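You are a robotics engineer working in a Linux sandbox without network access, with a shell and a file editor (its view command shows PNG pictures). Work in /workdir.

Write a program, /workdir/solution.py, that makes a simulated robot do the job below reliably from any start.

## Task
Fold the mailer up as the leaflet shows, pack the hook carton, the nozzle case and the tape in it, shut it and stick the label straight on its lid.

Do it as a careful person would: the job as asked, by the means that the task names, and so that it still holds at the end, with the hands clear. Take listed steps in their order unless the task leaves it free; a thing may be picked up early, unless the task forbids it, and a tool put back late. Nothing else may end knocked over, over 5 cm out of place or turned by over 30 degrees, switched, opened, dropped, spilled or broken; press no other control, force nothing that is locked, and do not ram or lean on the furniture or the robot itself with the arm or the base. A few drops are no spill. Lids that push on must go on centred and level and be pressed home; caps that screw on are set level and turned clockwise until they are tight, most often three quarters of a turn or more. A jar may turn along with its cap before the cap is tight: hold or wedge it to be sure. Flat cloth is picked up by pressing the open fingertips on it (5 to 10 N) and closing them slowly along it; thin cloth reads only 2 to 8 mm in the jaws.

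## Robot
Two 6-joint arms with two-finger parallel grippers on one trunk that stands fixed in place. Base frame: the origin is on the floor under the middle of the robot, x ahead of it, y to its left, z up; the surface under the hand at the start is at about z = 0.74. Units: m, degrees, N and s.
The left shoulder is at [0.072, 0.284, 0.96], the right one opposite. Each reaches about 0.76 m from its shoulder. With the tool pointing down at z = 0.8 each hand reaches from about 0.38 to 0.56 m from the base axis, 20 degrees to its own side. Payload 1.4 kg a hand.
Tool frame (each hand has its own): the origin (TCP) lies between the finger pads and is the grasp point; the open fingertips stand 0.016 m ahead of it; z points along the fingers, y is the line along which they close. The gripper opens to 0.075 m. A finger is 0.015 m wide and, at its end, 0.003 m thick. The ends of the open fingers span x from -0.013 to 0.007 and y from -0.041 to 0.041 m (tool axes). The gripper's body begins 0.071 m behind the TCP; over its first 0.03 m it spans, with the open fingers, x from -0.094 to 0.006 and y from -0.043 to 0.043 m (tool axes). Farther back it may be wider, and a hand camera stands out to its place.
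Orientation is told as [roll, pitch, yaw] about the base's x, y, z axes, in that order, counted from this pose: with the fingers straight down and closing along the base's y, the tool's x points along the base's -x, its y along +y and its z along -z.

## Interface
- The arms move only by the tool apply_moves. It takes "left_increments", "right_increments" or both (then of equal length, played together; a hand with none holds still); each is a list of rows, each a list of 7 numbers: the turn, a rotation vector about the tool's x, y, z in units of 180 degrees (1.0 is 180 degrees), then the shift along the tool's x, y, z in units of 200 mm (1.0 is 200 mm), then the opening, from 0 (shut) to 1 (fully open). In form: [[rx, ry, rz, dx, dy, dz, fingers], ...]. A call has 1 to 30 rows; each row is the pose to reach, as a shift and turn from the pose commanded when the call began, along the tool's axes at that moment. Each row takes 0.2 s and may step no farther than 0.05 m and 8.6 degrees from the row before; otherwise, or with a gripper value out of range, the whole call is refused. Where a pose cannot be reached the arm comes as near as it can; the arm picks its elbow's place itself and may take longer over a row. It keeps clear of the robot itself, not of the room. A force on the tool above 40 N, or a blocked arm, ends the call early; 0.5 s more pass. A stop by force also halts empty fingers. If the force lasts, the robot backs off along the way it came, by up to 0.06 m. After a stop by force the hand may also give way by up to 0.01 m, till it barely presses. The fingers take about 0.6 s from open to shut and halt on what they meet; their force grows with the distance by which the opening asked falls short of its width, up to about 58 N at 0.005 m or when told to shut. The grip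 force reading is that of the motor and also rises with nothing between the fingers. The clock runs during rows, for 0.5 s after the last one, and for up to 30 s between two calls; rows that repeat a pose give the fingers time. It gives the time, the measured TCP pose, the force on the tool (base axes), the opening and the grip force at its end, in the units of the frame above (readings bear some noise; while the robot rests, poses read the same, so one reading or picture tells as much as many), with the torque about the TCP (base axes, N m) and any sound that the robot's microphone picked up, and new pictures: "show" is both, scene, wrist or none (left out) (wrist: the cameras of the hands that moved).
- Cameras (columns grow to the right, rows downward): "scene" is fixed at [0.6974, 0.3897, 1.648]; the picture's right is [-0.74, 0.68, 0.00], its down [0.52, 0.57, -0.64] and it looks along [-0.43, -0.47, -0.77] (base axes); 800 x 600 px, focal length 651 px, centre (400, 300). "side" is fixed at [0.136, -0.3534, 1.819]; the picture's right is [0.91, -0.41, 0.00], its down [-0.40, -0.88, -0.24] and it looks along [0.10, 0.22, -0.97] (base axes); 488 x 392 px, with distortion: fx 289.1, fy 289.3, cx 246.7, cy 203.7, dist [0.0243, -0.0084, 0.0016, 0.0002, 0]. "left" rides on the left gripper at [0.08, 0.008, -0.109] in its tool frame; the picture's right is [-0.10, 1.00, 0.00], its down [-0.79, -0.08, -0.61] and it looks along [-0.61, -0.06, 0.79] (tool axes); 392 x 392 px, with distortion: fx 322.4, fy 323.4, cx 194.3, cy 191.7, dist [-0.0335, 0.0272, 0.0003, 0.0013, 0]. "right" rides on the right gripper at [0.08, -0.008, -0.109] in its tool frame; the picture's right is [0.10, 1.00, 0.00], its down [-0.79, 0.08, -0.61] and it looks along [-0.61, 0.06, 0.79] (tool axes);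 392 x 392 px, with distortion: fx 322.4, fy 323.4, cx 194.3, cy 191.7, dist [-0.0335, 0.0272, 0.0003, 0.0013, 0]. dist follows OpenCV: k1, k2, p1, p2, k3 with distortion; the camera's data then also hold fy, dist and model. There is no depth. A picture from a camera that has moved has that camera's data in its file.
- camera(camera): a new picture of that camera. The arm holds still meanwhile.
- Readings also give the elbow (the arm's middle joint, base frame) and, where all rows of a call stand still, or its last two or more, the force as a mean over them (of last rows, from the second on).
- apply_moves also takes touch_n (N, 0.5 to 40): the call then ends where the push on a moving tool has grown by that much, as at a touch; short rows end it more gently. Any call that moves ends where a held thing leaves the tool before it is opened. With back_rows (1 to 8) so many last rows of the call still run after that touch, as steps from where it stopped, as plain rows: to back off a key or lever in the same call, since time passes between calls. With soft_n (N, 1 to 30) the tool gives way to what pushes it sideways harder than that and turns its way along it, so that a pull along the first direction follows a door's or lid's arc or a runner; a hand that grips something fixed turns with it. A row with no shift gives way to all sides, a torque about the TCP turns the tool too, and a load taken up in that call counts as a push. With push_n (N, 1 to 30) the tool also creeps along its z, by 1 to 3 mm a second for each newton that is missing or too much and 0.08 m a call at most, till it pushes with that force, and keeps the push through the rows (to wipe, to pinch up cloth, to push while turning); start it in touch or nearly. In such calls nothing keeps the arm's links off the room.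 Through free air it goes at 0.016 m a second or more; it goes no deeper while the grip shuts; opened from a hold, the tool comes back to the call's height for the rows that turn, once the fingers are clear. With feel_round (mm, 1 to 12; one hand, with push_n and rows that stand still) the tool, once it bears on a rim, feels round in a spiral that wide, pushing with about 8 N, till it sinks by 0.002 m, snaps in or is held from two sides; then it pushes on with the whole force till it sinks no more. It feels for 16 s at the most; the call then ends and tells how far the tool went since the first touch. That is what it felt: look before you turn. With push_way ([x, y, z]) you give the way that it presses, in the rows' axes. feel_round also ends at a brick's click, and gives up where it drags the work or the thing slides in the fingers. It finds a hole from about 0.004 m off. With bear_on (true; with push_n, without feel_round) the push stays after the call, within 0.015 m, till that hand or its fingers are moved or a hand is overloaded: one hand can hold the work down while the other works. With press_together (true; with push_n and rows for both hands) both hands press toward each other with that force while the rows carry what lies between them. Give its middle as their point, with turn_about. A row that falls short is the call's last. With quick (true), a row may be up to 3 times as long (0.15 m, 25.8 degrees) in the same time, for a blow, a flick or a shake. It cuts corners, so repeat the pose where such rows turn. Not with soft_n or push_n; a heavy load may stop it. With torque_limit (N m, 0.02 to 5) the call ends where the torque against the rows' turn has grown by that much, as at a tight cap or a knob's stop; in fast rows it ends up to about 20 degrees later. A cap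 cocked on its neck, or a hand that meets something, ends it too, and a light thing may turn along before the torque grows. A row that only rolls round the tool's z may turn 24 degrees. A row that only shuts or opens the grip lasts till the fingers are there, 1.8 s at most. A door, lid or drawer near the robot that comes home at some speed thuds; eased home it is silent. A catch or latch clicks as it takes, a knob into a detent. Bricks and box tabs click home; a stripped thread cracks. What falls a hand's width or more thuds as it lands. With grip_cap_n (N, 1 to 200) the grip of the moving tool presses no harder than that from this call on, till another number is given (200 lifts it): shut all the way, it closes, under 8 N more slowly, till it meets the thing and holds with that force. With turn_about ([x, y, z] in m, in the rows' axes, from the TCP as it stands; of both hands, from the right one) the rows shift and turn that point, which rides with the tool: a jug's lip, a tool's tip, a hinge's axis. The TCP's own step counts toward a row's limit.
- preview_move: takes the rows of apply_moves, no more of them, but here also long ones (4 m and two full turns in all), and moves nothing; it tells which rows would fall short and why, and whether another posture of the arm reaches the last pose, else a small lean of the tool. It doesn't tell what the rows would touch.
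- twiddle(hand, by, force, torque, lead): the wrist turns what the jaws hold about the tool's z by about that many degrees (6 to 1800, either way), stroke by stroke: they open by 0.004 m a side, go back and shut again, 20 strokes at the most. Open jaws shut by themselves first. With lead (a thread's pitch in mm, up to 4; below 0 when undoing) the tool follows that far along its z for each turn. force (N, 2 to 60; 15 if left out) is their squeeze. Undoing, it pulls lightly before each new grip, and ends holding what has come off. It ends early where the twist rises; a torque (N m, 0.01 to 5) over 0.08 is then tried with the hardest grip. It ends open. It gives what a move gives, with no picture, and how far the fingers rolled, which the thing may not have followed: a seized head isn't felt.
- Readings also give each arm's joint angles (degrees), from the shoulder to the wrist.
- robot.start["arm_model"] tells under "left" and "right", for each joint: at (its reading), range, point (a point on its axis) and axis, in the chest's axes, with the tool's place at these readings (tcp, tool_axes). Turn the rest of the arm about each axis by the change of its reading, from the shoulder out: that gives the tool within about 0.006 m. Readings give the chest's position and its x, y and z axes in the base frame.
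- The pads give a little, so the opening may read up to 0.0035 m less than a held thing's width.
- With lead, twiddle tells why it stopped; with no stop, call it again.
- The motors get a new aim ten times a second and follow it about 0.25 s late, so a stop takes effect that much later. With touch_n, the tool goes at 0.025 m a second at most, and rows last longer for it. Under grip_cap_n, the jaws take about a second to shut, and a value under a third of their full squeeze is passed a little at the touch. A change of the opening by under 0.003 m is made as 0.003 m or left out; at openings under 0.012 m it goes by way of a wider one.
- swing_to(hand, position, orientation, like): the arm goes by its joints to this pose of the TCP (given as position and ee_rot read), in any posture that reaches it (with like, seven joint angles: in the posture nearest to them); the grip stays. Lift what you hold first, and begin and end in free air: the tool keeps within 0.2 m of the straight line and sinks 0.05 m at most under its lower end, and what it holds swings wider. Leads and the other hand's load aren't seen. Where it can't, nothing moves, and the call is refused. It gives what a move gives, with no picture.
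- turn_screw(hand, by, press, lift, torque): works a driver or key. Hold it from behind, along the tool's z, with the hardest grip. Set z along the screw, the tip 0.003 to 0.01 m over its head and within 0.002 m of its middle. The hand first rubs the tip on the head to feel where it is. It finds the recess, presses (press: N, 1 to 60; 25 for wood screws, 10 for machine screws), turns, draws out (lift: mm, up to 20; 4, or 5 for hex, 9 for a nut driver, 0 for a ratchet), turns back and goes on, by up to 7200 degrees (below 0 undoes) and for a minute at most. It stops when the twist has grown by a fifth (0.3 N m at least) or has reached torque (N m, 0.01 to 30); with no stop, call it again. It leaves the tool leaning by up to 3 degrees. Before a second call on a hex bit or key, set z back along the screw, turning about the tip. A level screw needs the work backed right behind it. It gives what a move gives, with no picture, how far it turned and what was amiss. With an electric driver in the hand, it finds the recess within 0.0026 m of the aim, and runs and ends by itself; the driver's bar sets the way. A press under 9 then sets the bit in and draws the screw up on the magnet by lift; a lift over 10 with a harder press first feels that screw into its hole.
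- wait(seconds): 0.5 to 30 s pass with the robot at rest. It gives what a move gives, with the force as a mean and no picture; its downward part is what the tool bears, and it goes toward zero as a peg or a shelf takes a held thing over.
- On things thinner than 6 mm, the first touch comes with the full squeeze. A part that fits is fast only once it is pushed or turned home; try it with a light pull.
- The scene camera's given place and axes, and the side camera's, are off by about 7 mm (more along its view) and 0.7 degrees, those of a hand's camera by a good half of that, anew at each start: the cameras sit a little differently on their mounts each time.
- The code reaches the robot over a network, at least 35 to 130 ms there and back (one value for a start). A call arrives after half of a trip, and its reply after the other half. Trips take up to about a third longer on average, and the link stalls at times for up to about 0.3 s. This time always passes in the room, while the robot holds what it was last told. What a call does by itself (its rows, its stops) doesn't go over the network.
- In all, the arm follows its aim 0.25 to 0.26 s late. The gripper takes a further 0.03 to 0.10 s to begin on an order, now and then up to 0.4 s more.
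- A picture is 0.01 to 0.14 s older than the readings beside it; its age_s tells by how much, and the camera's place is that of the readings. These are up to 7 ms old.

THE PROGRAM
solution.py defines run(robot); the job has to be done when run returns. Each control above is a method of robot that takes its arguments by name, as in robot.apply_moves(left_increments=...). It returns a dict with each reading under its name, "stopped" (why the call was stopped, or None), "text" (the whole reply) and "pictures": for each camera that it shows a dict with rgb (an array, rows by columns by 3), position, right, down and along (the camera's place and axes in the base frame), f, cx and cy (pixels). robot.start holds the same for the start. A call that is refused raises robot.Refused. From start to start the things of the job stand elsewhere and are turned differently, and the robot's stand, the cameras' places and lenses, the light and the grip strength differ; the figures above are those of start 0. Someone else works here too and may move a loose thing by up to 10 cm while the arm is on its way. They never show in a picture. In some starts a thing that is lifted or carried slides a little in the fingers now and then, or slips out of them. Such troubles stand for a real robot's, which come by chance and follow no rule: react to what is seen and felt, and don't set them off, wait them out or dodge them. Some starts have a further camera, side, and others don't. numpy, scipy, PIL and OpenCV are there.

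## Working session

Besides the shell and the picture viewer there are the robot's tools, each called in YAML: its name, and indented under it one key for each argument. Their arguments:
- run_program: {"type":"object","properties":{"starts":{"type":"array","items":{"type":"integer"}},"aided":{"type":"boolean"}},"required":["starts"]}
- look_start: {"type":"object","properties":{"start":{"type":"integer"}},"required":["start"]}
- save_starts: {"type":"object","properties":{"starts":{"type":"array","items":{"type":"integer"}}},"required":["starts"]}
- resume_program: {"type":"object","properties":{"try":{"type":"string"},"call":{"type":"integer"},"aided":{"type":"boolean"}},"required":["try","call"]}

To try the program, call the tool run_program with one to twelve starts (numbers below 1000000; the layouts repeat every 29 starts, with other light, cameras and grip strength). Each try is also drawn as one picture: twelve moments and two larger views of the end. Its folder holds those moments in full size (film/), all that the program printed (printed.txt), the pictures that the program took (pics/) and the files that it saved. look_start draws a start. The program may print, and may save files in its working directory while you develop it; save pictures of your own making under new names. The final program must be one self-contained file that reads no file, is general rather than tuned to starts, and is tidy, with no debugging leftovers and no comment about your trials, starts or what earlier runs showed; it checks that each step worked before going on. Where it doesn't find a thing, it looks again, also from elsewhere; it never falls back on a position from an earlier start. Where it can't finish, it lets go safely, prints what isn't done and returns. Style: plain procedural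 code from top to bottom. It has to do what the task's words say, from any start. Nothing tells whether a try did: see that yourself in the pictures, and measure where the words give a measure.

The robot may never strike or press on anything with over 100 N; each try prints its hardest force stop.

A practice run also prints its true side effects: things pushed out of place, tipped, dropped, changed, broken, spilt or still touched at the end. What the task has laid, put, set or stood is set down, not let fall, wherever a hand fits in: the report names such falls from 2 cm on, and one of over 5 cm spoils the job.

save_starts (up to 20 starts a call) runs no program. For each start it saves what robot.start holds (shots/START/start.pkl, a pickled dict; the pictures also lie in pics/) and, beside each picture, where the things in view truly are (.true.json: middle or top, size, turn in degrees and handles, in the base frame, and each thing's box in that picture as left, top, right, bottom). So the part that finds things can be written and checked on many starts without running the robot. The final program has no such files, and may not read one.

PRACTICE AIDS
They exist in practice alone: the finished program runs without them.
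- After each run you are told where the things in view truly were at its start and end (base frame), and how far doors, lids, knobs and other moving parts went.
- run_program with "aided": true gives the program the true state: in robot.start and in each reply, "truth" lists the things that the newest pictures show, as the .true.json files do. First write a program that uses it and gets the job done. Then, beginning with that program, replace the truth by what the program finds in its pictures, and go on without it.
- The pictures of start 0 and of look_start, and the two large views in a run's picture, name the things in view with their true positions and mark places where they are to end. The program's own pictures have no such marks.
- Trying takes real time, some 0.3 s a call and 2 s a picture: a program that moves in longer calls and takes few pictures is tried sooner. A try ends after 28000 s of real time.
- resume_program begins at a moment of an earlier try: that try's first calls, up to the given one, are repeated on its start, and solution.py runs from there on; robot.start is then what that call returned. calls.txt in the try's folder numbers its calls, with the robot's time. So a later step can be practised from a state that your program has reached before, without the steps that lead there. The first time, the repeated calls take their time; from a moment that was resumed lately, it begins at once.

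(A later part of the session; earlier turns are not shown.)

```bash
cd /workdir && ls && wc -l src/*.py dev/*.py && cat src/a_base.py src/c_frame.py src/i_label.py
```

```text
__pycache__
dev
mk.sh
pics
runs
shots
solution.py
src
start0
v
   230 src/a_base.py
   260 src/b_cam.py
    72 src/c_frame.py
    47 src/d_model.py
    72 src/e_walls.py
   198 src/f_sides.py
    48 src/g_pack.py
   111 src/h_lid.py
     8 src/i_label.py
    41 dev/cal0.py
    45 dev/cal1.py
   135 dev/devlib.py
    20 dev/e1.py
     6 dev/e2.py
    15 dev/e3.py
    27 dev/e_back.py
    20 dev/e_back2.py
    32 dev/e_front.py
    73 dev/fit0.py
    94 dev/geo.py
    78 dev/h_lid_old.py
    21 dev/kin.py
     5 dev/lay.py
    89 dev/lib0.py
    10 dev/load.py
    16 dev/maps.py
    26 dev/p1.py
    21 dev/p2.py
    17 dev/p3.py
    10 dev/r1.py
    19 dev/reach.py
    22 dev/refine.py
    21 dev/show.py
    17 dev/show2.py
    13 dev/t1.py
    14 dev/t10.py
     7 dev/t11.py
     6 dev/t12.py
    20 dev/t2.py
     7 dev/t3.py
    14 dev/t4.py
    11 dev/t5.py
     6 dev/t6.py
    17 dev/t7.py
    19 dev/t8.py
     7 dev/t9.py
    30 dev/tips.py
    27 dev/vis0.py
  2124 total
"""Fold a roll-end mailer, pack three things in it, shut it and label it.

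Lengths are in metres unless a name or comment says mm; angles are in degrees.
The mailer's frame has its origin on the table under the middle of the base panel,
u toward the lid, v to the left and z up.
"""
import re
from collections import namedtuple
from types import SimpleNamespace

import cv2
import numpy as np
from scipy.ndimage import map_coordinates
from scipy.optimize import least_squares
from scipy.spatial.transform import Rotation

HANDS = ("left", "right")
SIGN = {"left": 1, "right": -1}
OTHER = {"left": "right", "right": "left"}
TABLE = 0.74
JAW = 0.075
STIFFNESS = 2.7  # of an arm against an upward push, N per mm
X, Y, Z = np.eye(3)
DOWN = np.diag([-1.0, 1.0, -1.0])
TIP = np.array([0.0, 0.0, 0.016])
LIMITS = np.array([[-148, 173], [-88, 118], [25, 175], [-88, 88], [2, 178], [-118, 118]], float)
UPPER_ARM, FOREARM, WRIST_LINK = 0.264, (0.245, 0.06), 0.074
WRIST = np.array([-0.044, 0.0, -0.1663])

S = SimpleNamespace()


class Failed(Exception):
    """A step that did not work and cannot be made good."""


# ---------------------------------------------------------------- geometry

def turn(axis, degrees):
    """Rotation matrix about a unit axis."""
    return cv2.Rodrigues(np.asarray(axis, float) * np.radians(degrees))[0]


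def turn_of(R):
    """Rotation vector of a matrix, in degrees."""
    return Rotation.from_matrix(R).as_rotvec(degrees=True)


def unit(v):
    return np.asarray(v, float) / np.linalg.norm(v)


def from_angles(angles):
    return Rotation.from_euler("xyz", angles, degrees=True).as_matrix() @ DOWN


# ---------------------------------------------------------------- arms

def joints(hand, p, R):
    """Joint angles for a tool pose; beyond the arm's length, those of the stretched arm."""
    s = SIGN[hand]
    wrist = p + R @ WRIST - [0.06, 0.3 * s, 0.96]
    heading = np.arctan2(wrist[1], wrist[0])
    out = np.array([np.cos(heading), np.sin(heading), 0.0])
    across = np.array([-out[1], out[0], 0.0])
    pitch = np.arctan2(R[:, 2] @ out, R[2, 2]) % (2 * np.pi)
    link = np.sin(pitch) * out + np.cos(pitch) * Z
    hinge = np.cos(pitch) * -out + np.sin(pitch) * Z
    end = wrist - WRIST_LINK * link
    r, h, fore = end @ out - 0.02, end[2], np.hypot(*FOREARM)
    cosine = (r * r + h * h - UPPER_ARM ** 2 - fore ** 2) / (2 * UPPER_ARM * fore)
    bend = np.arccos(np.clip(cosine, -1, 1))
    shoulder = np.arctan2(r, h) - np.arctan2(fore * np.sin(bend), UPPER_ARM + fore * np.cos(bend))
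    elbow = bend + np.arctan2(FOREARM[1], FOREARM[0])
    lean = np.pi / 2 + s * np.arcsin(np.clip(R[:, 2] @ across, -1, 1))
    roll = s * np.arctan2(-R[:, 1] @ hinge, -R[:, 0] @ hinge)
    return np.degrees([-s * heading, shoulder, elbow, pitch - shoulder - elbow, lean, roll])


def tool_pose(hand, q):
    s = SIGN[hand]
    R = turn(Z, -s * q[0])
    p = np.array([0.06, 0.3 * s, 0.96]) + 0.02 * R[:, 0]
    R = R @ turn(Y, q[1])
    p = p + UPPER_ARM * R[:, 2]
    R = R @ turn(Y, q[2])
    p = p + R @ [-FOREARM[1], 0, FOREARM[0]]
    R = R @ turn(Y, q[3])
    p = p + WRIST_LINK * R[:, 2]
    R = R @ turn(X, -s * (q[4] - 90)) @ turn(Z, -s * q[5])
    return p - R @ WRIST, R


def room(hand, p, R):
    """Degrees left to the nearest joint limit at this pose."""
    q = joints(hand, p, R)
    return min((q - LIMITS[:, 0]).min(), (LIMITS[:, 1] - q).min())


def true_pose(hand, p, R, errors=None):
    """Where the tool really is when the motors read this pose.

    The errors are six joint offsets, a shift of the arm's foot (mm) and the sag of two joints.
    """
    e = S.errors[hand] if errors is None else errors
    q = joints(hand, p, R)
    beyond = p - tool_pose(hand, q)[0] if q[2] < LIMITS[2, 0] else 0
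    q = q + e[:6]
    q[2] += e[9] * np.sin(np.radians(q[1] + q[2]))
    q[3] += e[10] * np.sin(np.radians(q[1] + q[2] + q[3]))
    p, R = tool_pose(hand, q)
    return p + beyond + e[6:9] / 1000, R


def read_pose(hand, p, R):
    """The pose to command so that the tool really gets to this one."""
    aim_p, aim_R = p, R
    for _ in range(3):
        got_p, got_R = true_pose(hand, aim_p, aim_R)
        aim_p, aim_R = aim_p + p - got_p, R @ got_R.T @ aim_R
    return aim_p, Rotation.from_matrix(aim_R).as_matrix()


def reading(hand):
    return np.array(S.last[hand + "_position"]), from_angles(S.last[hand + "_ee_rot"])


def where(hand):
    """The true pose of the TCP now."""
    return true_pose(hand, *reading(hand))


def aim(hand):
    """The true pose that the hand was last sent to."""
    return true_pose(hand, *S.command[hand])


def rows_between(ways, step, swing):
    """Cut each hand's list of (place, axes, opening) into equally many short rows."""
    rows = {hand: [] for hand in ways}
    now = {hand: aim(hand) for hand in ways}
    for index in range(max(len(way) for way in ways.values())):
        goal = {hand: way[min(index, len(way) - 1)] for hand, way in ways.items()}
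        shift = {hand: goal[hand][0] - now[hand][0] for hand in ways}
        spin = {hand: turn_of(goal[hand][1] @ now[hand][1].T) for hand in ways}
        count = max(max(np.linalg.norm(shift[h]) / step, np.linalg.norm(spin[h]) / swing) for h in ways)
        count = max(1, int(np.ceil(count - 0.01)))
        for hand in ways:
            for part in np.arange(1, count + 1) / count:
                pose = now[hand][0] + part * shift[hand], turn(spin[hand], part) @ now[hand][1]
                rows[hand].append((*read_pose(hand, *pose), goal[hand][2]))
            now[hand] = goal[hand][:2]
    return rows


def send(rows, **options):
    """One call of up to 30 rows. Tells why it stopped early, if it did."""
    increments = {}
    for hand in rows:
        p0, R0 = S.command[hand]
        increments[hand + "_increments"] = [
            [*(turn_of(R0.T @ R) / 180), *(R0.T @ (p - p0) / 0.2), float(np.clip(opening / JAW, 0, 1))]
            for p, R, opening in rows[hand]]
    S.last = S.robot.apply_moves(**increments, **options)
    S.heard += re.findall(r"click|thud", S.last["text"])
    stopped = S.last["stopped"]
    for hand in rows:
        p, R, S.opening[hand] = rows[hand][-1]
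        short = hand + " hand out of reach" in S.last["text"]
        S.command[hand] = reading(hand) if S.last["stopped"] or short else (p, R)
        stopped = "out of reach" if short else stopped
    if S.last["stopped"]:
        # A stop also takes the load off the idle hand, which may be holding the mailer down.
        for hand in set(HANDS) - set(rows):
            before, S.command[hand] = aim(hand), reading(hand)
            if np.linalg.norm(before[0] - aim(hand)[0]) > 0.004 and "left the tool" in stopped:
                send(rows_between({hand: [(*before, S.opening[hand])]}, 0.01, 5))
    return stopped


def move(ways, step=0.035, swing=7.5, rest=0, holding=False, **options):
    """Take one or both hands through their waypoints; False if they stopped or fell short.

    Card that slips off the fingers ends a call; unless a thing is being held, the move then goes on.
    """
    rows = rows_between(ways, step, swing)
    rows = {hand: way + way[-1:] * rest for hand, way in rows.items()}
    while all(rows.values()):
        S.stopped = send({hand: way[:30] for hand, way in rows.items()}, **options)
        slipped = re.search(r"row (\d+).*left the tool", S.stopped or "")
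        if slipped and not holding:
            ahead = {hand: way[int(slipped[1]) - 1:] for hand, way in rows.items()}
            rows = rows_between({hand: [(*true_pose(hand, p, R), opening) for p, R, opening in way]
                                 for hand, way in ahead.items()}, step, swing)
        elif S.stopped:
            return False
        else:
            rows = {hand: way[30:] for hand, way in rows.items()}
    return True


def go(hand, p, R, opening=None, **options):
    return move({hand: [(p, R, S.opening[hand] if opening is None else opening)]}, **options)


def travel(goals):
    """Take hands through free air to their waypoints by turning each joint evenly."""
    ways = {}
    for hand, (p, R, opening) in goals.items():
        between = np.linspace(joints(hand, *aim(hand)), joints(hand, p, R), 5)[1:-1]
        ways[hand] = [(*tool_pose(hand, q), opening) for q in between] + [(p, R, opening)]
    return move(ways, step=0.045)


def park_pose(hand):
    return np.array([0.29, 0.38 * SIGN[hand], 0.97]), DOWN, S.opening[hand]


def begin(robot):
    S.robot, S.last, S.heard = robot, robot.start, []
    S.command = {hand: reading(hand) for hand in HANDS}
    S.opening = {hand: S.last[hand + "_opening"] for hand in HANDS}
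    S.errors = {hand: np.zeros(17) for hand in HANDS}
    S.fixed = {name: camera_of(picture) for name, picture in robot.start["pictures"].items() if name not in HANDS}
    S.mount = {}
    for hand in HANDS:
        camera, (p, R) = camera_of(robot.start["pictures"][hand]), reading(hand)
        S.mount[hand] = camera._replace(p=R.T @ (camera.p - p), R=R.T @ camera.R)


# ---------------------------------------------------------------- poses in the mailer's frame

def stance(yaw=0.0, ahead=0.0, out=0.0):
    """Axes of the left tool in the mailer's frame.

    From pointing down with the camera toward the robot, it is turned about the vertical (90 puts the camera
    inward), leans outward and then points so far ahead.
    """
    return turn(Y, -ahead) @ turn(X, -out) @ turn(Z, yaw) @ DOWN


def at(hand, point, axes, opening=0.0, finger=0):
    """Waypoint that puts the fingertips (or with finger 1 or -1, that one's pad) at a point.

    Point and opening are in mm. All is told as for the left hand and mirrored for the right.
    """
    origin, frame = frame_of(S.pose)
    mirror = np.diag([1, SIGN[hand], 1])
    p = (np.array(point) - finger * opening / 2 * axes[:, 1]) / 1000 - axes @ TIP
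    return origin + frame @ mirror @ p, frame @ mirror @ axes @ mirror, opening / 1000


def trace(hand, way, **options):
    """Take the fingertips along waypoints, each given as for at()."""
    return move({hand: [at(hand, *stop) for stop in way]}, **options)


def polar(angle, along, above=0.0):
    """Level distance from a crease and height of a point on a panel that is folded up by this angle."""
    c, s = np.cos(np.radians(angle)), np.sin(np.radians(angle))
    return along * c - above * s, 1.5 + along * s + above * c




def lag(hand):
    """How far the fingertips are held back from where they were sent (mm, told as for the left hand)."""
    (p, R), (aim_p, aim_R) = where(hand), aim(hand)
    return frame_of(S.pose)[1].T @ (p + R @ TIP - aim_p - aim_R @ TIP) * 1000 * [1, SIGN[hand], 1]


def hold(hand, u, v, axes, opening=0.0):
    """Pin the card to the table with the fingertips."""
    trace(hand, [((u, v, 60), axes, opening), ((u, v, 14), axes, opening)])
    trace(hand, [((u, v, -2), axes, opening)], step=0.006)


def lift_edge(hand, u, v, length, top=48, opening=55):
    """Pry a flat side panel off the table: one pad pushes on its cut edge and takes it up briskly by friction.

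    While the edge is on the pad it holds the fingers back, which tells that it came along.
    """
    def pad(out, z):
        return (u, v + out, z), stance(0, 3, 8), opening, 1

    trace(hand, [pad(10, 50)])
    for push in (14, 17, 11, 20):
        trace(hand, [pad(10, 12)])
        trace(hand, [pad(10, -5)], step=0.005)
        floor = lag(hand)[2] - 5
        trace(hand, [pad(9, floor - 0.5), pad(-push, floor - 0.5)], step=0.005)
        arc = [polar(angle, length) for angle in np.linspace(0, top, 4)[1:]]
        trace(hand, [pad(out - length - push, floor + z - 2.5) for out, z in arc], step=0.02)
        held = lag(hand)[1] > 6.5
        trace(hand, [pad(12, 45)])
        if held:
            return
    raise Failed("a panel does not come off the table")


def pause(seconds):
    S.last = S.robot.wait(seconds=seconds)
# ---------------------------------------------------------------- the label

def label_axes(dip, slant):
    """Axes of the left tool with its jaws over and under the label's near edge.

    The hand slants in from the left, and the plane between its jaws dips toward the label's far edge.
    """
    return turn(Y, dip) @ turn(Z, -slant) @ np.column_stack([-Y, -Z, X])
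```

```bash
cd /workdir && cat dev/devlib.py dev/e3.py mk.sh
```

```text
# ---------------------------------------------------------------- dev only
import pickle, time, os
np.set_printoptions(precision=1, suppress=True, linewidth=200)
LOG = []
_T0 = time.time()
_look0 = look
def look(name):
    r = S.robot.camera(camera=name)
    v = View(name, hand_camera(name, reading(name)) if name in HANDS else S.fixed[name], r["pictures"][name]["rgb"])
    S.truth = r.get("truth")
    LOG.append(dict(tag=getattr(S, "tag", ""), name=name, cam=tuple(v.camera), rgb=v.rgb, truth=S.truth, t=S.last["t"], hands={h: (*where(h), S.last[h + "_opening"]) for h in HANDS}, pose=getattr(S, "pose", None), folds=dict(getattr(S, "folds", {}))))
    return v
def dump():
    pickle.dump(LOG, open("log.pkl", "wb"))
class Counting:
    def __init__(self, robot, n=0): self.r = robot; self.n = n; self.start = robot.start
    def __getattr__(self, k):
        f = getattr(self.r, k)
        if k == "Refused": return f
        def g(**kw):
            self.n += 1
            return f(**kw)
        return g
def checkpoint(name):
    d = {k: v for k, v in vars(S).items() if k != "robot"}
    d["last"] = {k: v for k, v in d["last"].items() if k != "pictures"}
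    d["fixed"] = {k: tuple(v) for k, v in S.fixed.items()}; d["mount"] = {k: tuple(v) for k, v in S.mount.items()}
    d["calls"] = S.robot.n
    pickle.dump(d, open(f"ck_{name}.pkl", "wb"))
    print("CK", name, "call", S.robot.n, "t", S.last["t"], "wall %.0f" % (time.time() - _T0))
def restore(robot, path):
    vars(S).update(pickle.load(open(path, "rb")))
    S.fixed = {k: Camera(*v) for k, v in S.fixed.items()}; S.mount = {k: Camera(*v) for k, v in S.mount.items()}
    S.robot = Counting(robot, S.calls); S.heard = []
def local(p):
    o, A = frame_of(S.pose)
    return A.T @ (p - o) * 1000
def rep(tag, *hands):
    o, A = frame_of(S.pose)
    for h in hands or HANDS:
        p, R = where(h); pa, Ra = aim(h)
        print(tag, h[0], "tip", local(p + R @ TIP), "lag", A.T @ (p + R @ TIP - pa - Ra @ TIP) * 1000, "rot", A.T @ turn_of(R @ Ra.T), "F", A.T @ S.last[h + "_ft_force"], "op %.1f" % (S.last[h + "_opening"] * 1000), S.last["stopped"] or "", *[l for l in S.last["text"].split("\n") if "reach" in l or "sound" in l or "click" in l])
def angles(tag, *cams):
    S.tag = tag; T = {}
    for c in cams or ("scene",):
        look(c)
        T.update({t["name"]: t for t in S.truth or []})
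    m = T.get("mailer")
    short = lambda n: "".join(w[0] for w in n.split()[1:]).upper()
    print(tag, "TRUE", m and (np.round(np.array(m["centre"]) * 1000), m["yaw"] + 90, m["tilt"]), " ".join("%s=%.0f" % (short(n), t["now"]) for n, t in sorted(T.items()) if "now" in t and abs(t["now"]) > 1))
    return T
def tell(tag, *hands):
    T = {t["name"]: t for t in S.last.get("truth") or []}
    m = T.get("mailer")
    short = lambda n: "".join(w[0] for w in n.split()[1:]).upper()
    print(tag, "t%.0f" % S.last["t"], m and ((local(np.array(m["centre"]))[:2]), "%.0f" % (m["yaw"] + 90 - S.pose[2]), m["tilt"]), " ".join("%s=%.0f" % (short(n), t["now"]) for n, t in sorted(T.items()) if "now" in t and abs(t["now"]) > 1))
    for h in hands: rep("   ", h)
    return T
_move0 = move
def move(ways, **kw):
    for h, way in ways.items():
        r = [round(room(h, *read_pose(h, *w[:2]))) for w in way]
        if min(r) < 3: print("ROOM", h, r)
    ok = _move0(ways, **kw)
    if not ok:
        print("SHORT", S.stopped, [l for l in S.last["text"].split("\n") if "reach" in l])
        if not kw.get("touch_n"): dump(); raise SystemExit
    return ok
_send0 = send
def send(rows, **kw):
    r = _send0(rows, **kw)
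    if r: print("STOP", r[:70])
    for l in S.last["text"].split("\n"):
        if any(k in l for k in ("sound", "click", "heard", "thud")): print("SOUND", l)
    return r
FULL = {"front": "front wall", "back": "back wall", "lid": "lid", "flap": "tuck flap"}
for _h in HANDS: FULL.update({_h + " front ear": _h + " front ear", _h + " back ear": _h + " back ear", _h + " wing": _h + " lid wing", _h + " outer": _h + " outer wall", _h + " top": _h + " wall top", _h + " inner": _h + " inner wall"})
def true_state(*cams):
    T = {}
    for c in cams or ("scene", "side"):
        look(c); T.update({t["name"]: t for t in S.truth or []})
    if "mailer" not in T:
        cs = []
        for n, k in (("back wall", 0.054), ("front wall", -0.054), ("lid", 0.053)):
            if "mailer " + n in T:
                t = T["mailer " + n]; a = np.array(t["axis"]) * np.sign(t["axis"][1]); yw = np.degrees(np.arctan2(-a[0], a[1]))
                cs.append(np.r_[np.array(t["pivot"][:2]) - k * turn(Z, yw)[:2, 0], yw])
        c = np.mean(cs, 0); T["mailer"] = dict(centre=[*c[:2], 0.741], yaw=c[2] - 90, tilt=0)
    m = T["mailer"]; pose = np.array([*m["centre"][:2], (m["yaw"] + 90 + 90) % 180 - 90])
    piv = [T["mailer " + n] for n in ("back wall", "front wall") if "mailer " + n in T]
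    if not hasattr(S, "gauge"): S.gauge = S.pose - pose
    folds = dict(getattr(S, "folds", {}))
    folds.update({k: T["mailer " + n]["now"] for k, n in FULL.items() if "mailer " + n in T})
    S.fresh = {k for k, n in FULL.items() if "mailer " + n in T}
    if "back" not in S.fresh:
        for n, lid in (("lid", 0), ("left lid wing", 0.45), ("right lid wing", 0.45), ("tuck flap", 0.62)):
            if "mailer " + n in T and (not lid or abs(folds.get("lid", 0)) < 5):
                d = turn(Z, -pose[2]) @ (np.array(T["mailer " + n]["pivot"]) - [*pose[:2], 0.7415])
                folds["back"] = np.degrees(np.arctan2(d[2], d[0] - 0.054)) - lid * folds.get("lid", 0); S.fresh.add("back"); break
    return pose + S.gauge, folds, m["tilt"], T
def cheat(tag="", *cams):
    S.tag = tag
    pose, S.folds, tilt, S.T = true_state(*cams)
    print(tag, "t%.0f" % S.last["t"], "moved", local(np.r_[pose[:2], TABLE])[:2], "%.0f" % (pose[2] - S.pose[2]), "tilt", tilt, " ".join("%s=%.0f%s" % ("".join(w[0] for w in k.split()).upper() if " " in k else k, v, "" if k in S.fresh else "?") for k, v in S.folds.items() if abs(v) > 2))
    S.pose = pose
def preview(hand, stops):
    p0, R0 = S.command[hand]; rows = []
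    for st in stops:
        p, R, op = at(hand, *st); p, R = read_pose(hand, p, R)
        rows.append([*(turn_of(R0.T @ R) / 180), *(R0.T @ (p - p0) / 0.2), op / JAW])
    return S.robot.preview_move(**{hand + "_increments": rows})

def locate(tag=""):
    cheat(tag)

def fine(tag=""):
    S.tag = tag; f = true_state("scene")[1]
    print(tag, " ".join("%s=%.1f" % ("".join(w[0] for w in k.split()).upper() if " " in k else k, v) for k, v in f.items() if abs(v) > 2 and k in S.fresh))

def peek(tag, cam, *hands):
    S.tag = tag; look(cam)
    short = lambda n: "".join(w[0] for w in n.split()[1:]).upper()
    print(tag, " ".join("%s=%.1f" % (short(t["name"]), t["now"]) for t in sorted(S.truth or [], key=lambda t: t["name"]) if "now" in t and abs(t["now"]) > 2))
    for h in hands: rep("    ", h); print("       grip %.1f" % S.last[h + "_grip_force"])
def cheat_item(name):
    T = true_state()[3]; t = T[name]; m = T["mailer"]
    c = np.array(t["centre"]); g = S.gauge
    p = np.r_[m["centre"][:2], 0] + np.r_[g[:2], 0] + turn(Z, g[2]) @ (c - np.r_[m["centre"][:2], 0])
    return p, t["yaw"] + g[2]
def show_items():
    T = S.T
    for n in GOODS:
        if n in T:
            m = T["mailer"]; t = T[n]
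            print("  ", n, turn(Z, -m["yaw"] - 90) @ (np.array(t["centre"]) - [*m["centre"][:2], TABLE]) * 1000, "yaw %.0f" % ((t["yaw"] - m["yaw"]) % 180 - 90), "tilt", t["tilt"])
def lab(tag, *cams):
    S.tag = tag
    for c in cams: look(c)
    T = {t["name"]: t for t in S.truth or []}
    t = T.get("label"); f = T.get("label feeder")
    print(tag, t and (t["centre"], t["size"], t["yaw"], t["tilt"], t["foot_top_z"]), f and f["centre"])
def run(robot):
    restore(robot, "/workdir/runs/105_start28/ck_o.pkl")
    hand = "left"
    def st(b, du=0, dz=0): return (np.array([-18 - 19 * np.cos(np.radians(b)) + du, -3, 75 + 19 * np.sin(np.radians(b)) + dz]), label_axes(b, 35), 0)
    trace(hand, [st(32)], rest=3); lab("shut", "left", "scene"); rep("", hand)
    for b, du, dz in ((50, 0, 0), (70, 0, 0), (88, 0, 0), (88, 1, 5), (88, 3, 10), (88, 6, 16), (88, 12, 24)):
        trace(hand, [st(b, du, dz)], step=0.004, swing=5); lab("b %d %d" % (b, dz), "left", "scene"); rep("", hand)
    checkpoint("p")
    dump()
#!/bin/bash
cd /workdir; cat src/*.py dev/devlib.py ${1:-dev/e1.py} > solution.py; python3 -m py_compile solution.py
```

```bash
cd /workdir && cat src/b_cam.py src/d_model.py src/e_walls.py
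```

```text
# ---------------------------------------------------------------- cameras

Camera = namedtuple("Camera", "p R focal centre dist")
View = namedtuple("View", "name camera rgb")


def camera_of(picture):
    axes = Rotation.from_matrix(np.column_stack([picture[k] for k in ("right", "down", "along")])).as_matrix()
    return Camera(np.array(picture["position"], float), axes,
                  np.array([picture["f"], picture.get("fy", picture["f"])]),
                  np.array([picture["cx"], picture["cy"]]), np.array(picture.get("dist", np.zeros(5)), float))


def nudged(camera, change):
    """The camera shifted (mm) and turned (degrees) along its parent's axes."""
    return camera._replace(p=camera.p + change[:3] / 1000, R=turn(change[3:], 1) @ camera.R)


def hand_camera(hand, read, errors=None):
    e = S.errors[hand] if errors is None else errors
    p, R = true_pose(hand, *read, e)
    mount = nudged(S.mount[hand], e[11:])
    return mount._replace(p=p + R @ mount.p, R=R @ mount.R)


def project(camera, points):
    """Pixels of points; those behind the camera or far outside its view land off the picture."""
    local = (points - camera.p) @ camera.R
    depth = np.maximum(local[..., 2], 1e-3)
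    x, y = np.clip(local[..., 0] / depth, -1.5, 1.5), np.clip(local[..., 1] / depth, -1.5, 1.5)
    k1, k2, p1, p2, k3 = camera.dist
    r2 = x * x + y * y
    gain = 1 + r2 * (k1 + r2 * (k2 + r2 * k3))
    bent = np.stack([x * gain + 2 * p1 * x * y + p2 * (r2 + 2 * x * x),
                     y * gain + p1 * (r2 + 2 * y * y) + 2 * p2 * x * y], -1)
    return bent * camera.focal + camera.centre


def look(name):
    rgb = S.robot.camera(camera=name)["pictures"][name]["rgb"]
    return View(name, hand_camera(name, reading(name)) if name in HANDS else S.fixed[name], rgb)


def top_view(view, centre, z, half, cell):
    """The picture laid onto a level plane: rows run along x, columns along y. Also where it has data."""
    steps = np.arange(-round(half / cell), round(half / cell) + 1) * cell
    x, y = np.meshgrid(centre[0] + steps, centre[1] + steps, indexing="ij")
    pixels = project(view.camera, np.stack([x, y, np.full_like(x, z)], -1)).astype(np.float32)
    seen = ((pixels >= 0) & (pixels <= np.array(view.rgb.shape[1::-1]) - 1)).all(-1)
    return cv2.remap(view.rgb, pixels[..., 0], pixels[..., 1], cv2.INTER_LINEAR).astype(np.float32), seen


# ---------------------------------------------------------------- the flat blank

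BOARD = 0.003
# Left half of the blank's outline (u, v in mm), in runs that have card on their right.
OUTLINE = [
    [(-118.5, 11), (-118.5, 89)],
    [(-116.5, 91), (-114.8, 115.3), (-100.6, 139.5), (-60, 139.5)],
    [(-55.1, 143), (-55.1, 158)],
    [(-51.2, 160), (-47.8, 227.3), (-42, 227.3)],
    [(-14, 227.3), (14, 227.3)],
    [(42, 227.3), (47.8, 227.3), (51.2, 160)],
    [(55.1, 158), (55.1, 143)],
    [(60, 139.5), (100.6, 139.5), (114.8, 115.3), (115.7, 104)],
    [(127.4, 102.8), (135.4, 113.6), (148.6, 126.4), (165.3, 138), (196.8, 138), (216.5, 84)],
    [(226, 77.5), (263, 77.5), (272.6, 74.4), (279.5, 67.4), (282.8, 58), (282.8, 0)]]
SLOTS = [[(17, 84.5), (39, 84.5)], [(39, 89), (17, 89)], [(-39, 84.5), (-17, 84.5)], [(-17, 89), (-39, 89)]]


def frame_of(pose):
    """Origin and axes of the mailer from its x, y and yaw."""
    return np.array([pose[0], pose[1], TABLE]), turn(Z, pose[2])


def outline_points(pose):
    """Points along the flat blank's upper edge, and the way out of the card at each."""
    points, normals = [], []
    for line in OUTLINE + SLOTS:
        for a, b in zip(np.array(line[:-1], float), np.array(line[1:], float)):
            length, along = np.linalg.norm(b - a), unit(b - a)
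            count = max(1, int((length - 3) / 4))
            for distance in 1.5 + (length - 3) * (np.arange(count) + 0.5) / count:
                for mirror in ([1, 1, 1], [1, -1, 1]):
                    points.append(np.r_[(a + distance * along) / 1000, BOARD] * mirror)
                    normals.append(np.r_[-along[1], along[0], 0] * mirror)
    origin, axes = frame_of(pose)
    return np.array(points) @ axes.T + origin, np.array(normals) @ axes.T


def find_blank(views):
    """Rough x, y and yaw of the blank, by sliding its shape over the card-coloured part of the table."""
    cell, half, centre = 0.005, 0.7, (0.4, 0.0)
    votes = 0
    for view in views:
        rgb, seen = top_view(view, centre, TABLE, half, cell)
        warmth, bright = np.log((rgb[..., 0] + 5) / (rgb[..., 2] + 5)), rgb.mean(-1)
        lit = seen & (bright > 70)
        warmth -= np.percentile(warmth[lit], 25)
        votes = votes + (lit & (warmth > 0.25) & (warmth < 0.9)) * 1.0 - (lit & (warmth < 0.18) & (bright < 215))
    side = np.array([corner for line in OUTLINE for corner in line]) / 1000
    shape = np.vstack([side, side[::-1] * [1, -1]])
    best = (-np.inf, None)
    for yaw in range(-60, 61, 2):
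        inside = np.zeros((131, 131), np.uint8)
        cv2.fillPoly(inside, [np.int32((shape @ turn(Z, yaw)[:2, :2].T / cell + 65)[:, ::-1] * 16)], 1, shift=4)
        rim = cv2.dilate(inside, np.ones((11, 11), np.uint8)) - inside
        score = cv2.filter2D(np.float32(votes), -1, np.float32(inside) - 1.5 * rim, borderType=cv2.BORDER_CONSTANT)
        row, column = np.unravel_index(score.argmax(), score.shape)
        if score.max() / inside.sum() > best[0]:
            best = (score.max() / inside.sum(), np.r_[centre + np.array([row, column]) * cell - half, yaw])
    return best


def fit_outline(view, pose, reach=40):
    """The camera's true place that puts the blank's outline on its edges in the picture.

    Gives the camera, the covariance of its place (mm, degrees) and how many edge points agree.
    """
    smooth = cv2.GaussianBlur(np.float32(view.rgb), (0, 0), 0.7)
    warmth, bright = smooth[..., 0] - smooth[..., 2], smooth.mean(-1)
    points, normals = outline_points(pose)
    change = np.zeros(6)
    for span in [r for r in (40, 25, 15, 8, 5, 3, 3) if r <= reach]:
        camera = nudged(view.camera, change)
        pixels = project(camera, points)
        along = project(camera, points + 0.001 * np.cross(normals, Z)) - pixels
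        out = np.c_[-along[:, 1], along[:, 0]] / (np.linalg.norm(along, axis=1, keepdims=True) + 1e-9)
        out *= np.sign(((project(camera, points + 0.001 * normals) - pixels) * out).sum(1, keepdims=True))
        offsets = np.arange(-span - 3, span + 3.01, 0.5)
        line = (pixels[:, None] + offsets[:, None] * out[:, None])[..., ::-1].transpose(2, 0, 1)
        warm, light = (map_coordinates(layer, line, order=1, cval=np.nan) for layer in (warmth, bright))
        drop = np.nan_to_num((warm[:, 4:-8] - warm[:, 8:-4]) * (light[:, 12:] > 70) * (light[:, :-12] > 90))
        shift, strength = peak(drop, offsets[6:-6])
        found = strength > 15
        if found.sum() < 20:
            return view.camera, None, 0
        edge = (pixels + shift[:, None] * out)[found]

        def misses(x):
            return ((project(nudged(view.camera, x), points[found]) - edge) * out[found]).sum(1)

        prior = np.diag([1 / 20 ** 2] * 3 + [1 / 6 ** 2] * 3) * max(1, span / 3) ** 3
        change, covariance = robust_steps(misses, change, prior, max(0.5, span / 5))
    return nudged(view.camera, change), covariance, int((np.abs(misses(change)) < 0.7).sum())


def peak(profiles, offsets):
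    """Place and height of each row's highest value; no height where that lies at an end."""
    rows, top = np.arange(len(profiles)), profiles.argmax(1)
    inner = np.clip(top, 1, profiles.shape[1] - 2)
    before, height, after = (profiles[rows, inner + k] for k in (-1, 0, 1))
    fraction = np.clip(0.5 * (before - after) / np.minimum(before + after - 2 * height, -1e-6), -1, 1)
    return offsets[inner] + fraction * (offsets[1] - offsets[0]), height * (top == inner)


def robust_steps(misses, x, prior, scale, count=4):
    """Gauss-Newton steps that give little weight to misses far over the scale."""
    for _ in range(count):
        miss = misses(x)
        slopes = np.column_stack([(misses(x + 0.01 * e) - miss) / 0.01 for e in np.eye(len(x))])
        weight = 1 / (1 + (miss / scale) ** 2)
        normal = slopes.T @ (weight[:, None] * slopes) + prior
        x = x - np.linalg.solve(normal, slopes.T @ (weight * miss) + prior @ x)
    return x, np.linalg.inv(normal)


# ---------------------------------------------------------------- calibration

FINGERTIPS = np.array([[0.006, -0.039, 0.016], [0.006, 0.039, 0.016]])
ERROR_SIZES = np.array([2] * 6 + [6] * 3 + [0.7] * 2 + [4] * 3 + [0.7] * 3, float)


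def fingertip_pixels(hand, views):
    """The ends of the open fingers: they stay dark while the background changes."""
    lightest = np.sort([np.float32(view.rgb).mean(-1) for view in views], 0)[-len(views) // 3]
    tips = []
    for guess in project(S.mount[hand], FINGERTIPS):
        left, top = np.int32(guess) - 40
        patch = cv2.resize(lightest[top:top + 85, left:left + 80], None, fx=4, fy=4, interpolation=cv2.INTER_CUBIC)
        dark = patch < (np.percentile(patch, 3) + np.median(patch[:100])) / 2
        _, labels, boxes, _ = cv2.connectedComponentsWithStats(np.uint8(dark))
        finger = 1 + boxes[1:, cv2.CC_STAT_AREA].argmax()
        end = boxes[finger, cv2.CC_STAT_TOP]
        tips.append([left + (np.where(labels[end + 8] == finger)[0].mean() + 0.5) / 4 - 0.5, top + end / 4 - 0.5])
    return np.array(tips)


def viewing_poses(hand, pose):
    """Tool poses of many kinds from which the hand's camera sees much of the blank."""
    s, (origin, axes) = SIGN[hand], frame_of(pose)
    poses = []
    for u, v, yaw, ahead, inward in [
            (50, 70, -15, 0, 0), (60, 30, 20, -25, 0), (30, 60, 45, 15, 10), (80, 60, 60, -10, 30), (20, 20, 85, 0, 0),
            (40, 60, 90, 30, -5), (60, 90, 115, -10, -10), (70, 20, 110, 10, 35), (40, 100, 55, 5, -20)]:
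        R = axes @ turn(Y, -ahead) @ turn(X, -s * inward) @ turn(Z, -s * yaw) @ DOWN
        target = origin + axes @ [u / 1000, s * v / 1000, 0]
        toward_shoulder = unit([0.06, 0.3 * s, TABLE] - target)
        sight = R @ [-0.5, 0, 0.866]
        for retreat in np.arange(0, 0.16, 0.02):
            camera = target + retreat * toward_shoulder + sight * 0.25 / sight[2]
            p = camera - R @ S.mount[hand].p
            if room(hand, p, R) > 5 and camera[0] > 0.2 and p[2] > TABLE + 0.09:
                poses.append((p, R))
                break
    return poses


def survey(hand, pose):
    """Look at the blank from all round; for each view the reading and the camera's place in the mailer's frame."""
    origin, axes = frame_of(pose)
    views, sightings = [], []
    for p, R in viewing_poses(hand, pose):
        go(hand, p, R, JAW, step=0.045, rest=1)
        views.append(look(hand))
        camera, covariance, count = fit_outline(views[-1], pose)
        if count >= 50:
            spread = np.kron(np.eye(2), axes)
            covariance = spread.T @ covariance @ spread * 0.3 + np.diag([1.0] * 3 + [0.04] * 3)
            sightings.append((reading(hand), axes.T @ (camera.p - origin), axes.T @ camera.R,
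                              np.linalg.cholesky(np.linalg.inv(covariance)).T))
    if len(sightings) < 4:
        raise Failed("the mailer is not seen well enough by the %s hand" % hand)
    return sightings, fingertip_pixels(hand, views)


def calibrate(pose, surveys):
    """Set both arms' errors from their surveys, and give the mailer's pose in the frame that they then share."""
    def misses(x):
        origin, axes = frame_of(pose + x[:3] * [0.001, 0.001, 1])
        parts = [x[:3] / [15, 15, 2]]
        for hand, errors in zip(HANDS, x[3:].reshape(2, -1)):
            sightings, tips = surveys[hand]
            parts += [errors / ERROR_SIZES, (project(nudged(S.mount[hand], errors[11:]), FINGERTIPS) - tips).ravel() / 0.5]
            for read, p, R, weight in sightings:
                camera = hand_camera(hand, read, errors)
                parts.append(weight @ np.r_[(axes.T @ (camera.p - origin) - p) * 1000, turn_of(axes.T @ camera.R @ R.T)])
        return np.concatenate(parts)

    fit = least_squares(misses, np.zeros(37), loss="soft_l1", f_scale=2.0, diff_step=None, max_nfev=25)
    S.errors = dict(zip(HANDS, fit.x[3:].reshape(2, -1)))
    return pose + fit.x[:3] * [0.001, 0.001, 1]


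def find_mailer():
    """Find the blank and use it as the target that calibrates the arms and the fixed cameras."""
    move({hand: [park_pose(hand)] for hand in HANDS}, step=0.045)
    views = [look(name) for name in S.fixed]
    score, pose = find_blank(views)
    surveys = {}
    for hand in HANDS:
        surveys[hand] = survey(hand, pose)
        go(hand, *park_pose(hand), step=0.045)
    S.pose = calibrate(pose, surveys)
    for view in views:
        camera, _, count = fit_outline(view, S.pose, reach=15)
        if count >= 80:
            S.fixed[view.name] = camera


# ---------------------------------------------------------------- the mailer as hinged panels

def both_sides(half):
    return half + [(u, -v) for u, v in half[::-1]]


# Each panel: the one it hangs on, the way from its crease to its end, how far out that crease lies, and its
# outline in the flat blank (mm). Side panels are given for the left and mirrored.
MIDDLE_PANELS = {
    "front": ("base", (-1, 0), 54, both_sides([(-54, 90), (-118.5, 90), (-118.5, 10), (-113, 8.5), (-109.5, 4)])),
    "back": ("base", (1, 0), 54, both_sides([(54, 90), (118.5, 90)])),
    "lid": ("back", (1, 0), 118.5, both_sides([(118.5, 82.5), (223, 82.5)])),
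    "flap": ("lid", (1, 0), 223, both_sides([(223, 77.5), (263, 77.5), (272.6, 74.4), (279.5, 67.4), (282.8, 58)]))}
SIDE_PANELS = {
    "front ear": ("front", 90, [(-116.5, 90), (-114.8, 115.3), (-100.6, 139.5), (-60, 139.5), (-56, 90)]),
    "back ear": ("back", 90, [(56, 90), (60, 139.5), (100.6, 139.5), (114.8, 115.3), (116.5, 90)]),
    "wing": ("lid", 82.5, [(120, 82.5), (127.4, 102.8), (135.4, 113.6), (148.6, 126.4), (165.3, 138), (196.8, 138),
                           (217, 82.5)]),
    "outer": ("base", 93.3, [(-55.1, 93.3), (-55.1, 158.4), (55.1, 158.4), (55.1, 93.3)]),
    "top": ("outer", 158.4, [(-51.2, 158.4), (-51.2, 165.1), (51.2, 165.1), (51.2, 158.4)]),
    "inner": ("top", 165.1, [(-51, 165.1), (-47.8, 227.3), (47.8, 227.3), (51, 165.1)])}
PANELS = {"base": (None, None, 0, both_sides([(-54, 93.3), (54, 93.3)])), **MIDDLE_PANELS}
for _hand in HANDS:
    for _name, (_parent, _crease, _outline) in SIDE_PANELS.items():
        PANELS[_hand + " " + _name] = (_parent if _parent in PANELS else _hand + " " + _parent, (0, SIGN[_hand]),
                                       _crease, [(u, v * SIGN[_hand]) for u, v in _outline[::SIGN[_hand]]])


def placings(folds):
    """For each panel the turn and shift (mm) that take it from the flat blank to its place in the mailer's frame."""
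    placed = {"base": (np.eye(3), np.zeros(3))}
    for name, (parent, way, crease, _) in list(PANELS.items())[1:]:
        R, p = placed[parent]
        hinge = np.array([way[0] * crease, way[1] * crease, 1.5])
        fold = turn([way[1], -way[0], 0], folds.get(name, 0))
        placed[name] = R @ fold, p + R @ (hinge - fold @ hinge)
    return placed


def grip(panel, folds, uv, slant, opening=0.0):
    """Stop that pinches a left panel at a point of the flat blank.

    Seen on the flat blank, the hand comes from the left, or by the slant from the lid's side.
    """
    R, p = placings(folds)[panel]
    back = R @ [np.sin(np.radians(slant)), np.cos(np.radians(slant)), 0]
    return R @ np.r_[uv, 1.5] + p, np.column_stack([np.cross(R[:, 2], back), -R[:, 2], -back]), opening
# ---------------------------------------------------------------- front and back wall

def ear_grip(wall, angle, bend, slant, opening=0.0, back=0.0):
    """Stop that pinches the ear of the front or back wall, the hand slanting toward the wall's upper edge."""
    s = 1 if wall == "back" else -1
    uv = np.array([92 * s, 113]) + back * turn(Z, -s * slant)[:2, 1]
    return grip("left %s ear" % wall, {wall: angle, "left %s ear" % wall: bend}, uv, s * slant, opening)


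def carry(hand, way, **options):
    """Go through (mailer's pose, stop) pairs, taking the mailer along."""
    waypoints = []
    for pose, stop in way:
        S.pose = np.array(pose, float)
        waypoints.append(at(hand, *stop))
    move({hand: waypoints}, **options)


def park(hand):
    go(hand, *park_pose(hand), step=0.045)


def take_ear(wall, slant):
    """Pry the right ear of a flat wall off the table and pinch it."""
    u = 78 if wall == "back" else -78
    pin = stance(-90, 5 if wall == "back" else 15, 20)
    hold("left", u, 55, pin)
    locate()
    lift_edge("right", u, 139.5, 49.5)
    point, axes, _ = ear_grip(wall, 0, 45, slant)
    trace("right", [(point + [0, 55, 35], axes, 34), (point + [0, 52, 0], axes, 34)])
    trace("right", [(point, axes, 34)], step=0.015)
    trace("right", [(point, axes, 0)], rest=3)
    trace("left", [((u, 55, 70), pin)])
    park("left")


def raise_back_wall(y):
    trace("right", [ear_grip("back", angle, 50, 0) for angle in (0, 15, 30, 42, 54)], step=0.015)
    carry("right", [((0.35, y, -15), ear_grip("back", 54, 50, 0))], step=0.015)
    pause(2)
    trace("right", [ear_grip("back", 40, 45, 0), ear_grip("back", 26, 34, 0)], step=0.015)
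    trace("right", [ear_grip("back", 26, 34, 0, 20)], rest=2)
    locate()
    trace("right", [ear_grip("back", 24, 40, 40, 20)])
    trace("right", [ear_grip("back", 24, 40, 40)], rest=3)
    way = [((x, y, yaw), ear_grip("back", angle, bend, 40)) for angle, bend, x, yaw in [
        (40, 48, 0.35, -12), (60, 40, 0.36, -8), (80, 20, 0.38, -4), (100, 0, 0.39, 0), (120, -8, 0.39, 0),
        (135, -12, 0.39, 0), (143, -13, 0.39, 0)]]
    carry("right", way, step=0.015)
    pause(3)
    carry("right", way[:2:-1] + [((0.43, y, 18), ear_grip("back", 86, 10, 40))], step=0.015)
    trace("right", [ear_grip("back", 86, 10, 40, 25)], rest=3)
    trace("right", [ear_grip("back", 86, 10, 40, 25, 55)])
    trace("right", [((20, 190, 110), stance(0, 3, 8), 55)])
    locate()


FRONT_GRIP = np.array([-54.0, 55, 48]), stance(-90, 0, 22)


def raise_front_wall(y):
    way = [((x, y, yaw), ear_grip("front", angle, bend, 45)) for angle, bend, x, yaw in [
        (30, 45, 0.43, 18), (60, 30, 0.41, 15), (80, 15, 0.39, 14), (100, 3, 0.37, 14), (120, -6, 0.35, 18)]]
    carry("right", way, step=0.015)
    pause(5)
    carry("right", [way[-2], ((0.39, y, 0), ear_grip("front", 92, 15, 45))], step=0.015)
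    locate()
    point, axes = FRONT_GRIP
    trace("left", [(point - 60 * axes[:, 2], axes, 45)])
    trace("left", [(point, axes, 45)], step=0.02)
    trace("left", [(point, axes, 0)], rest=3)
```

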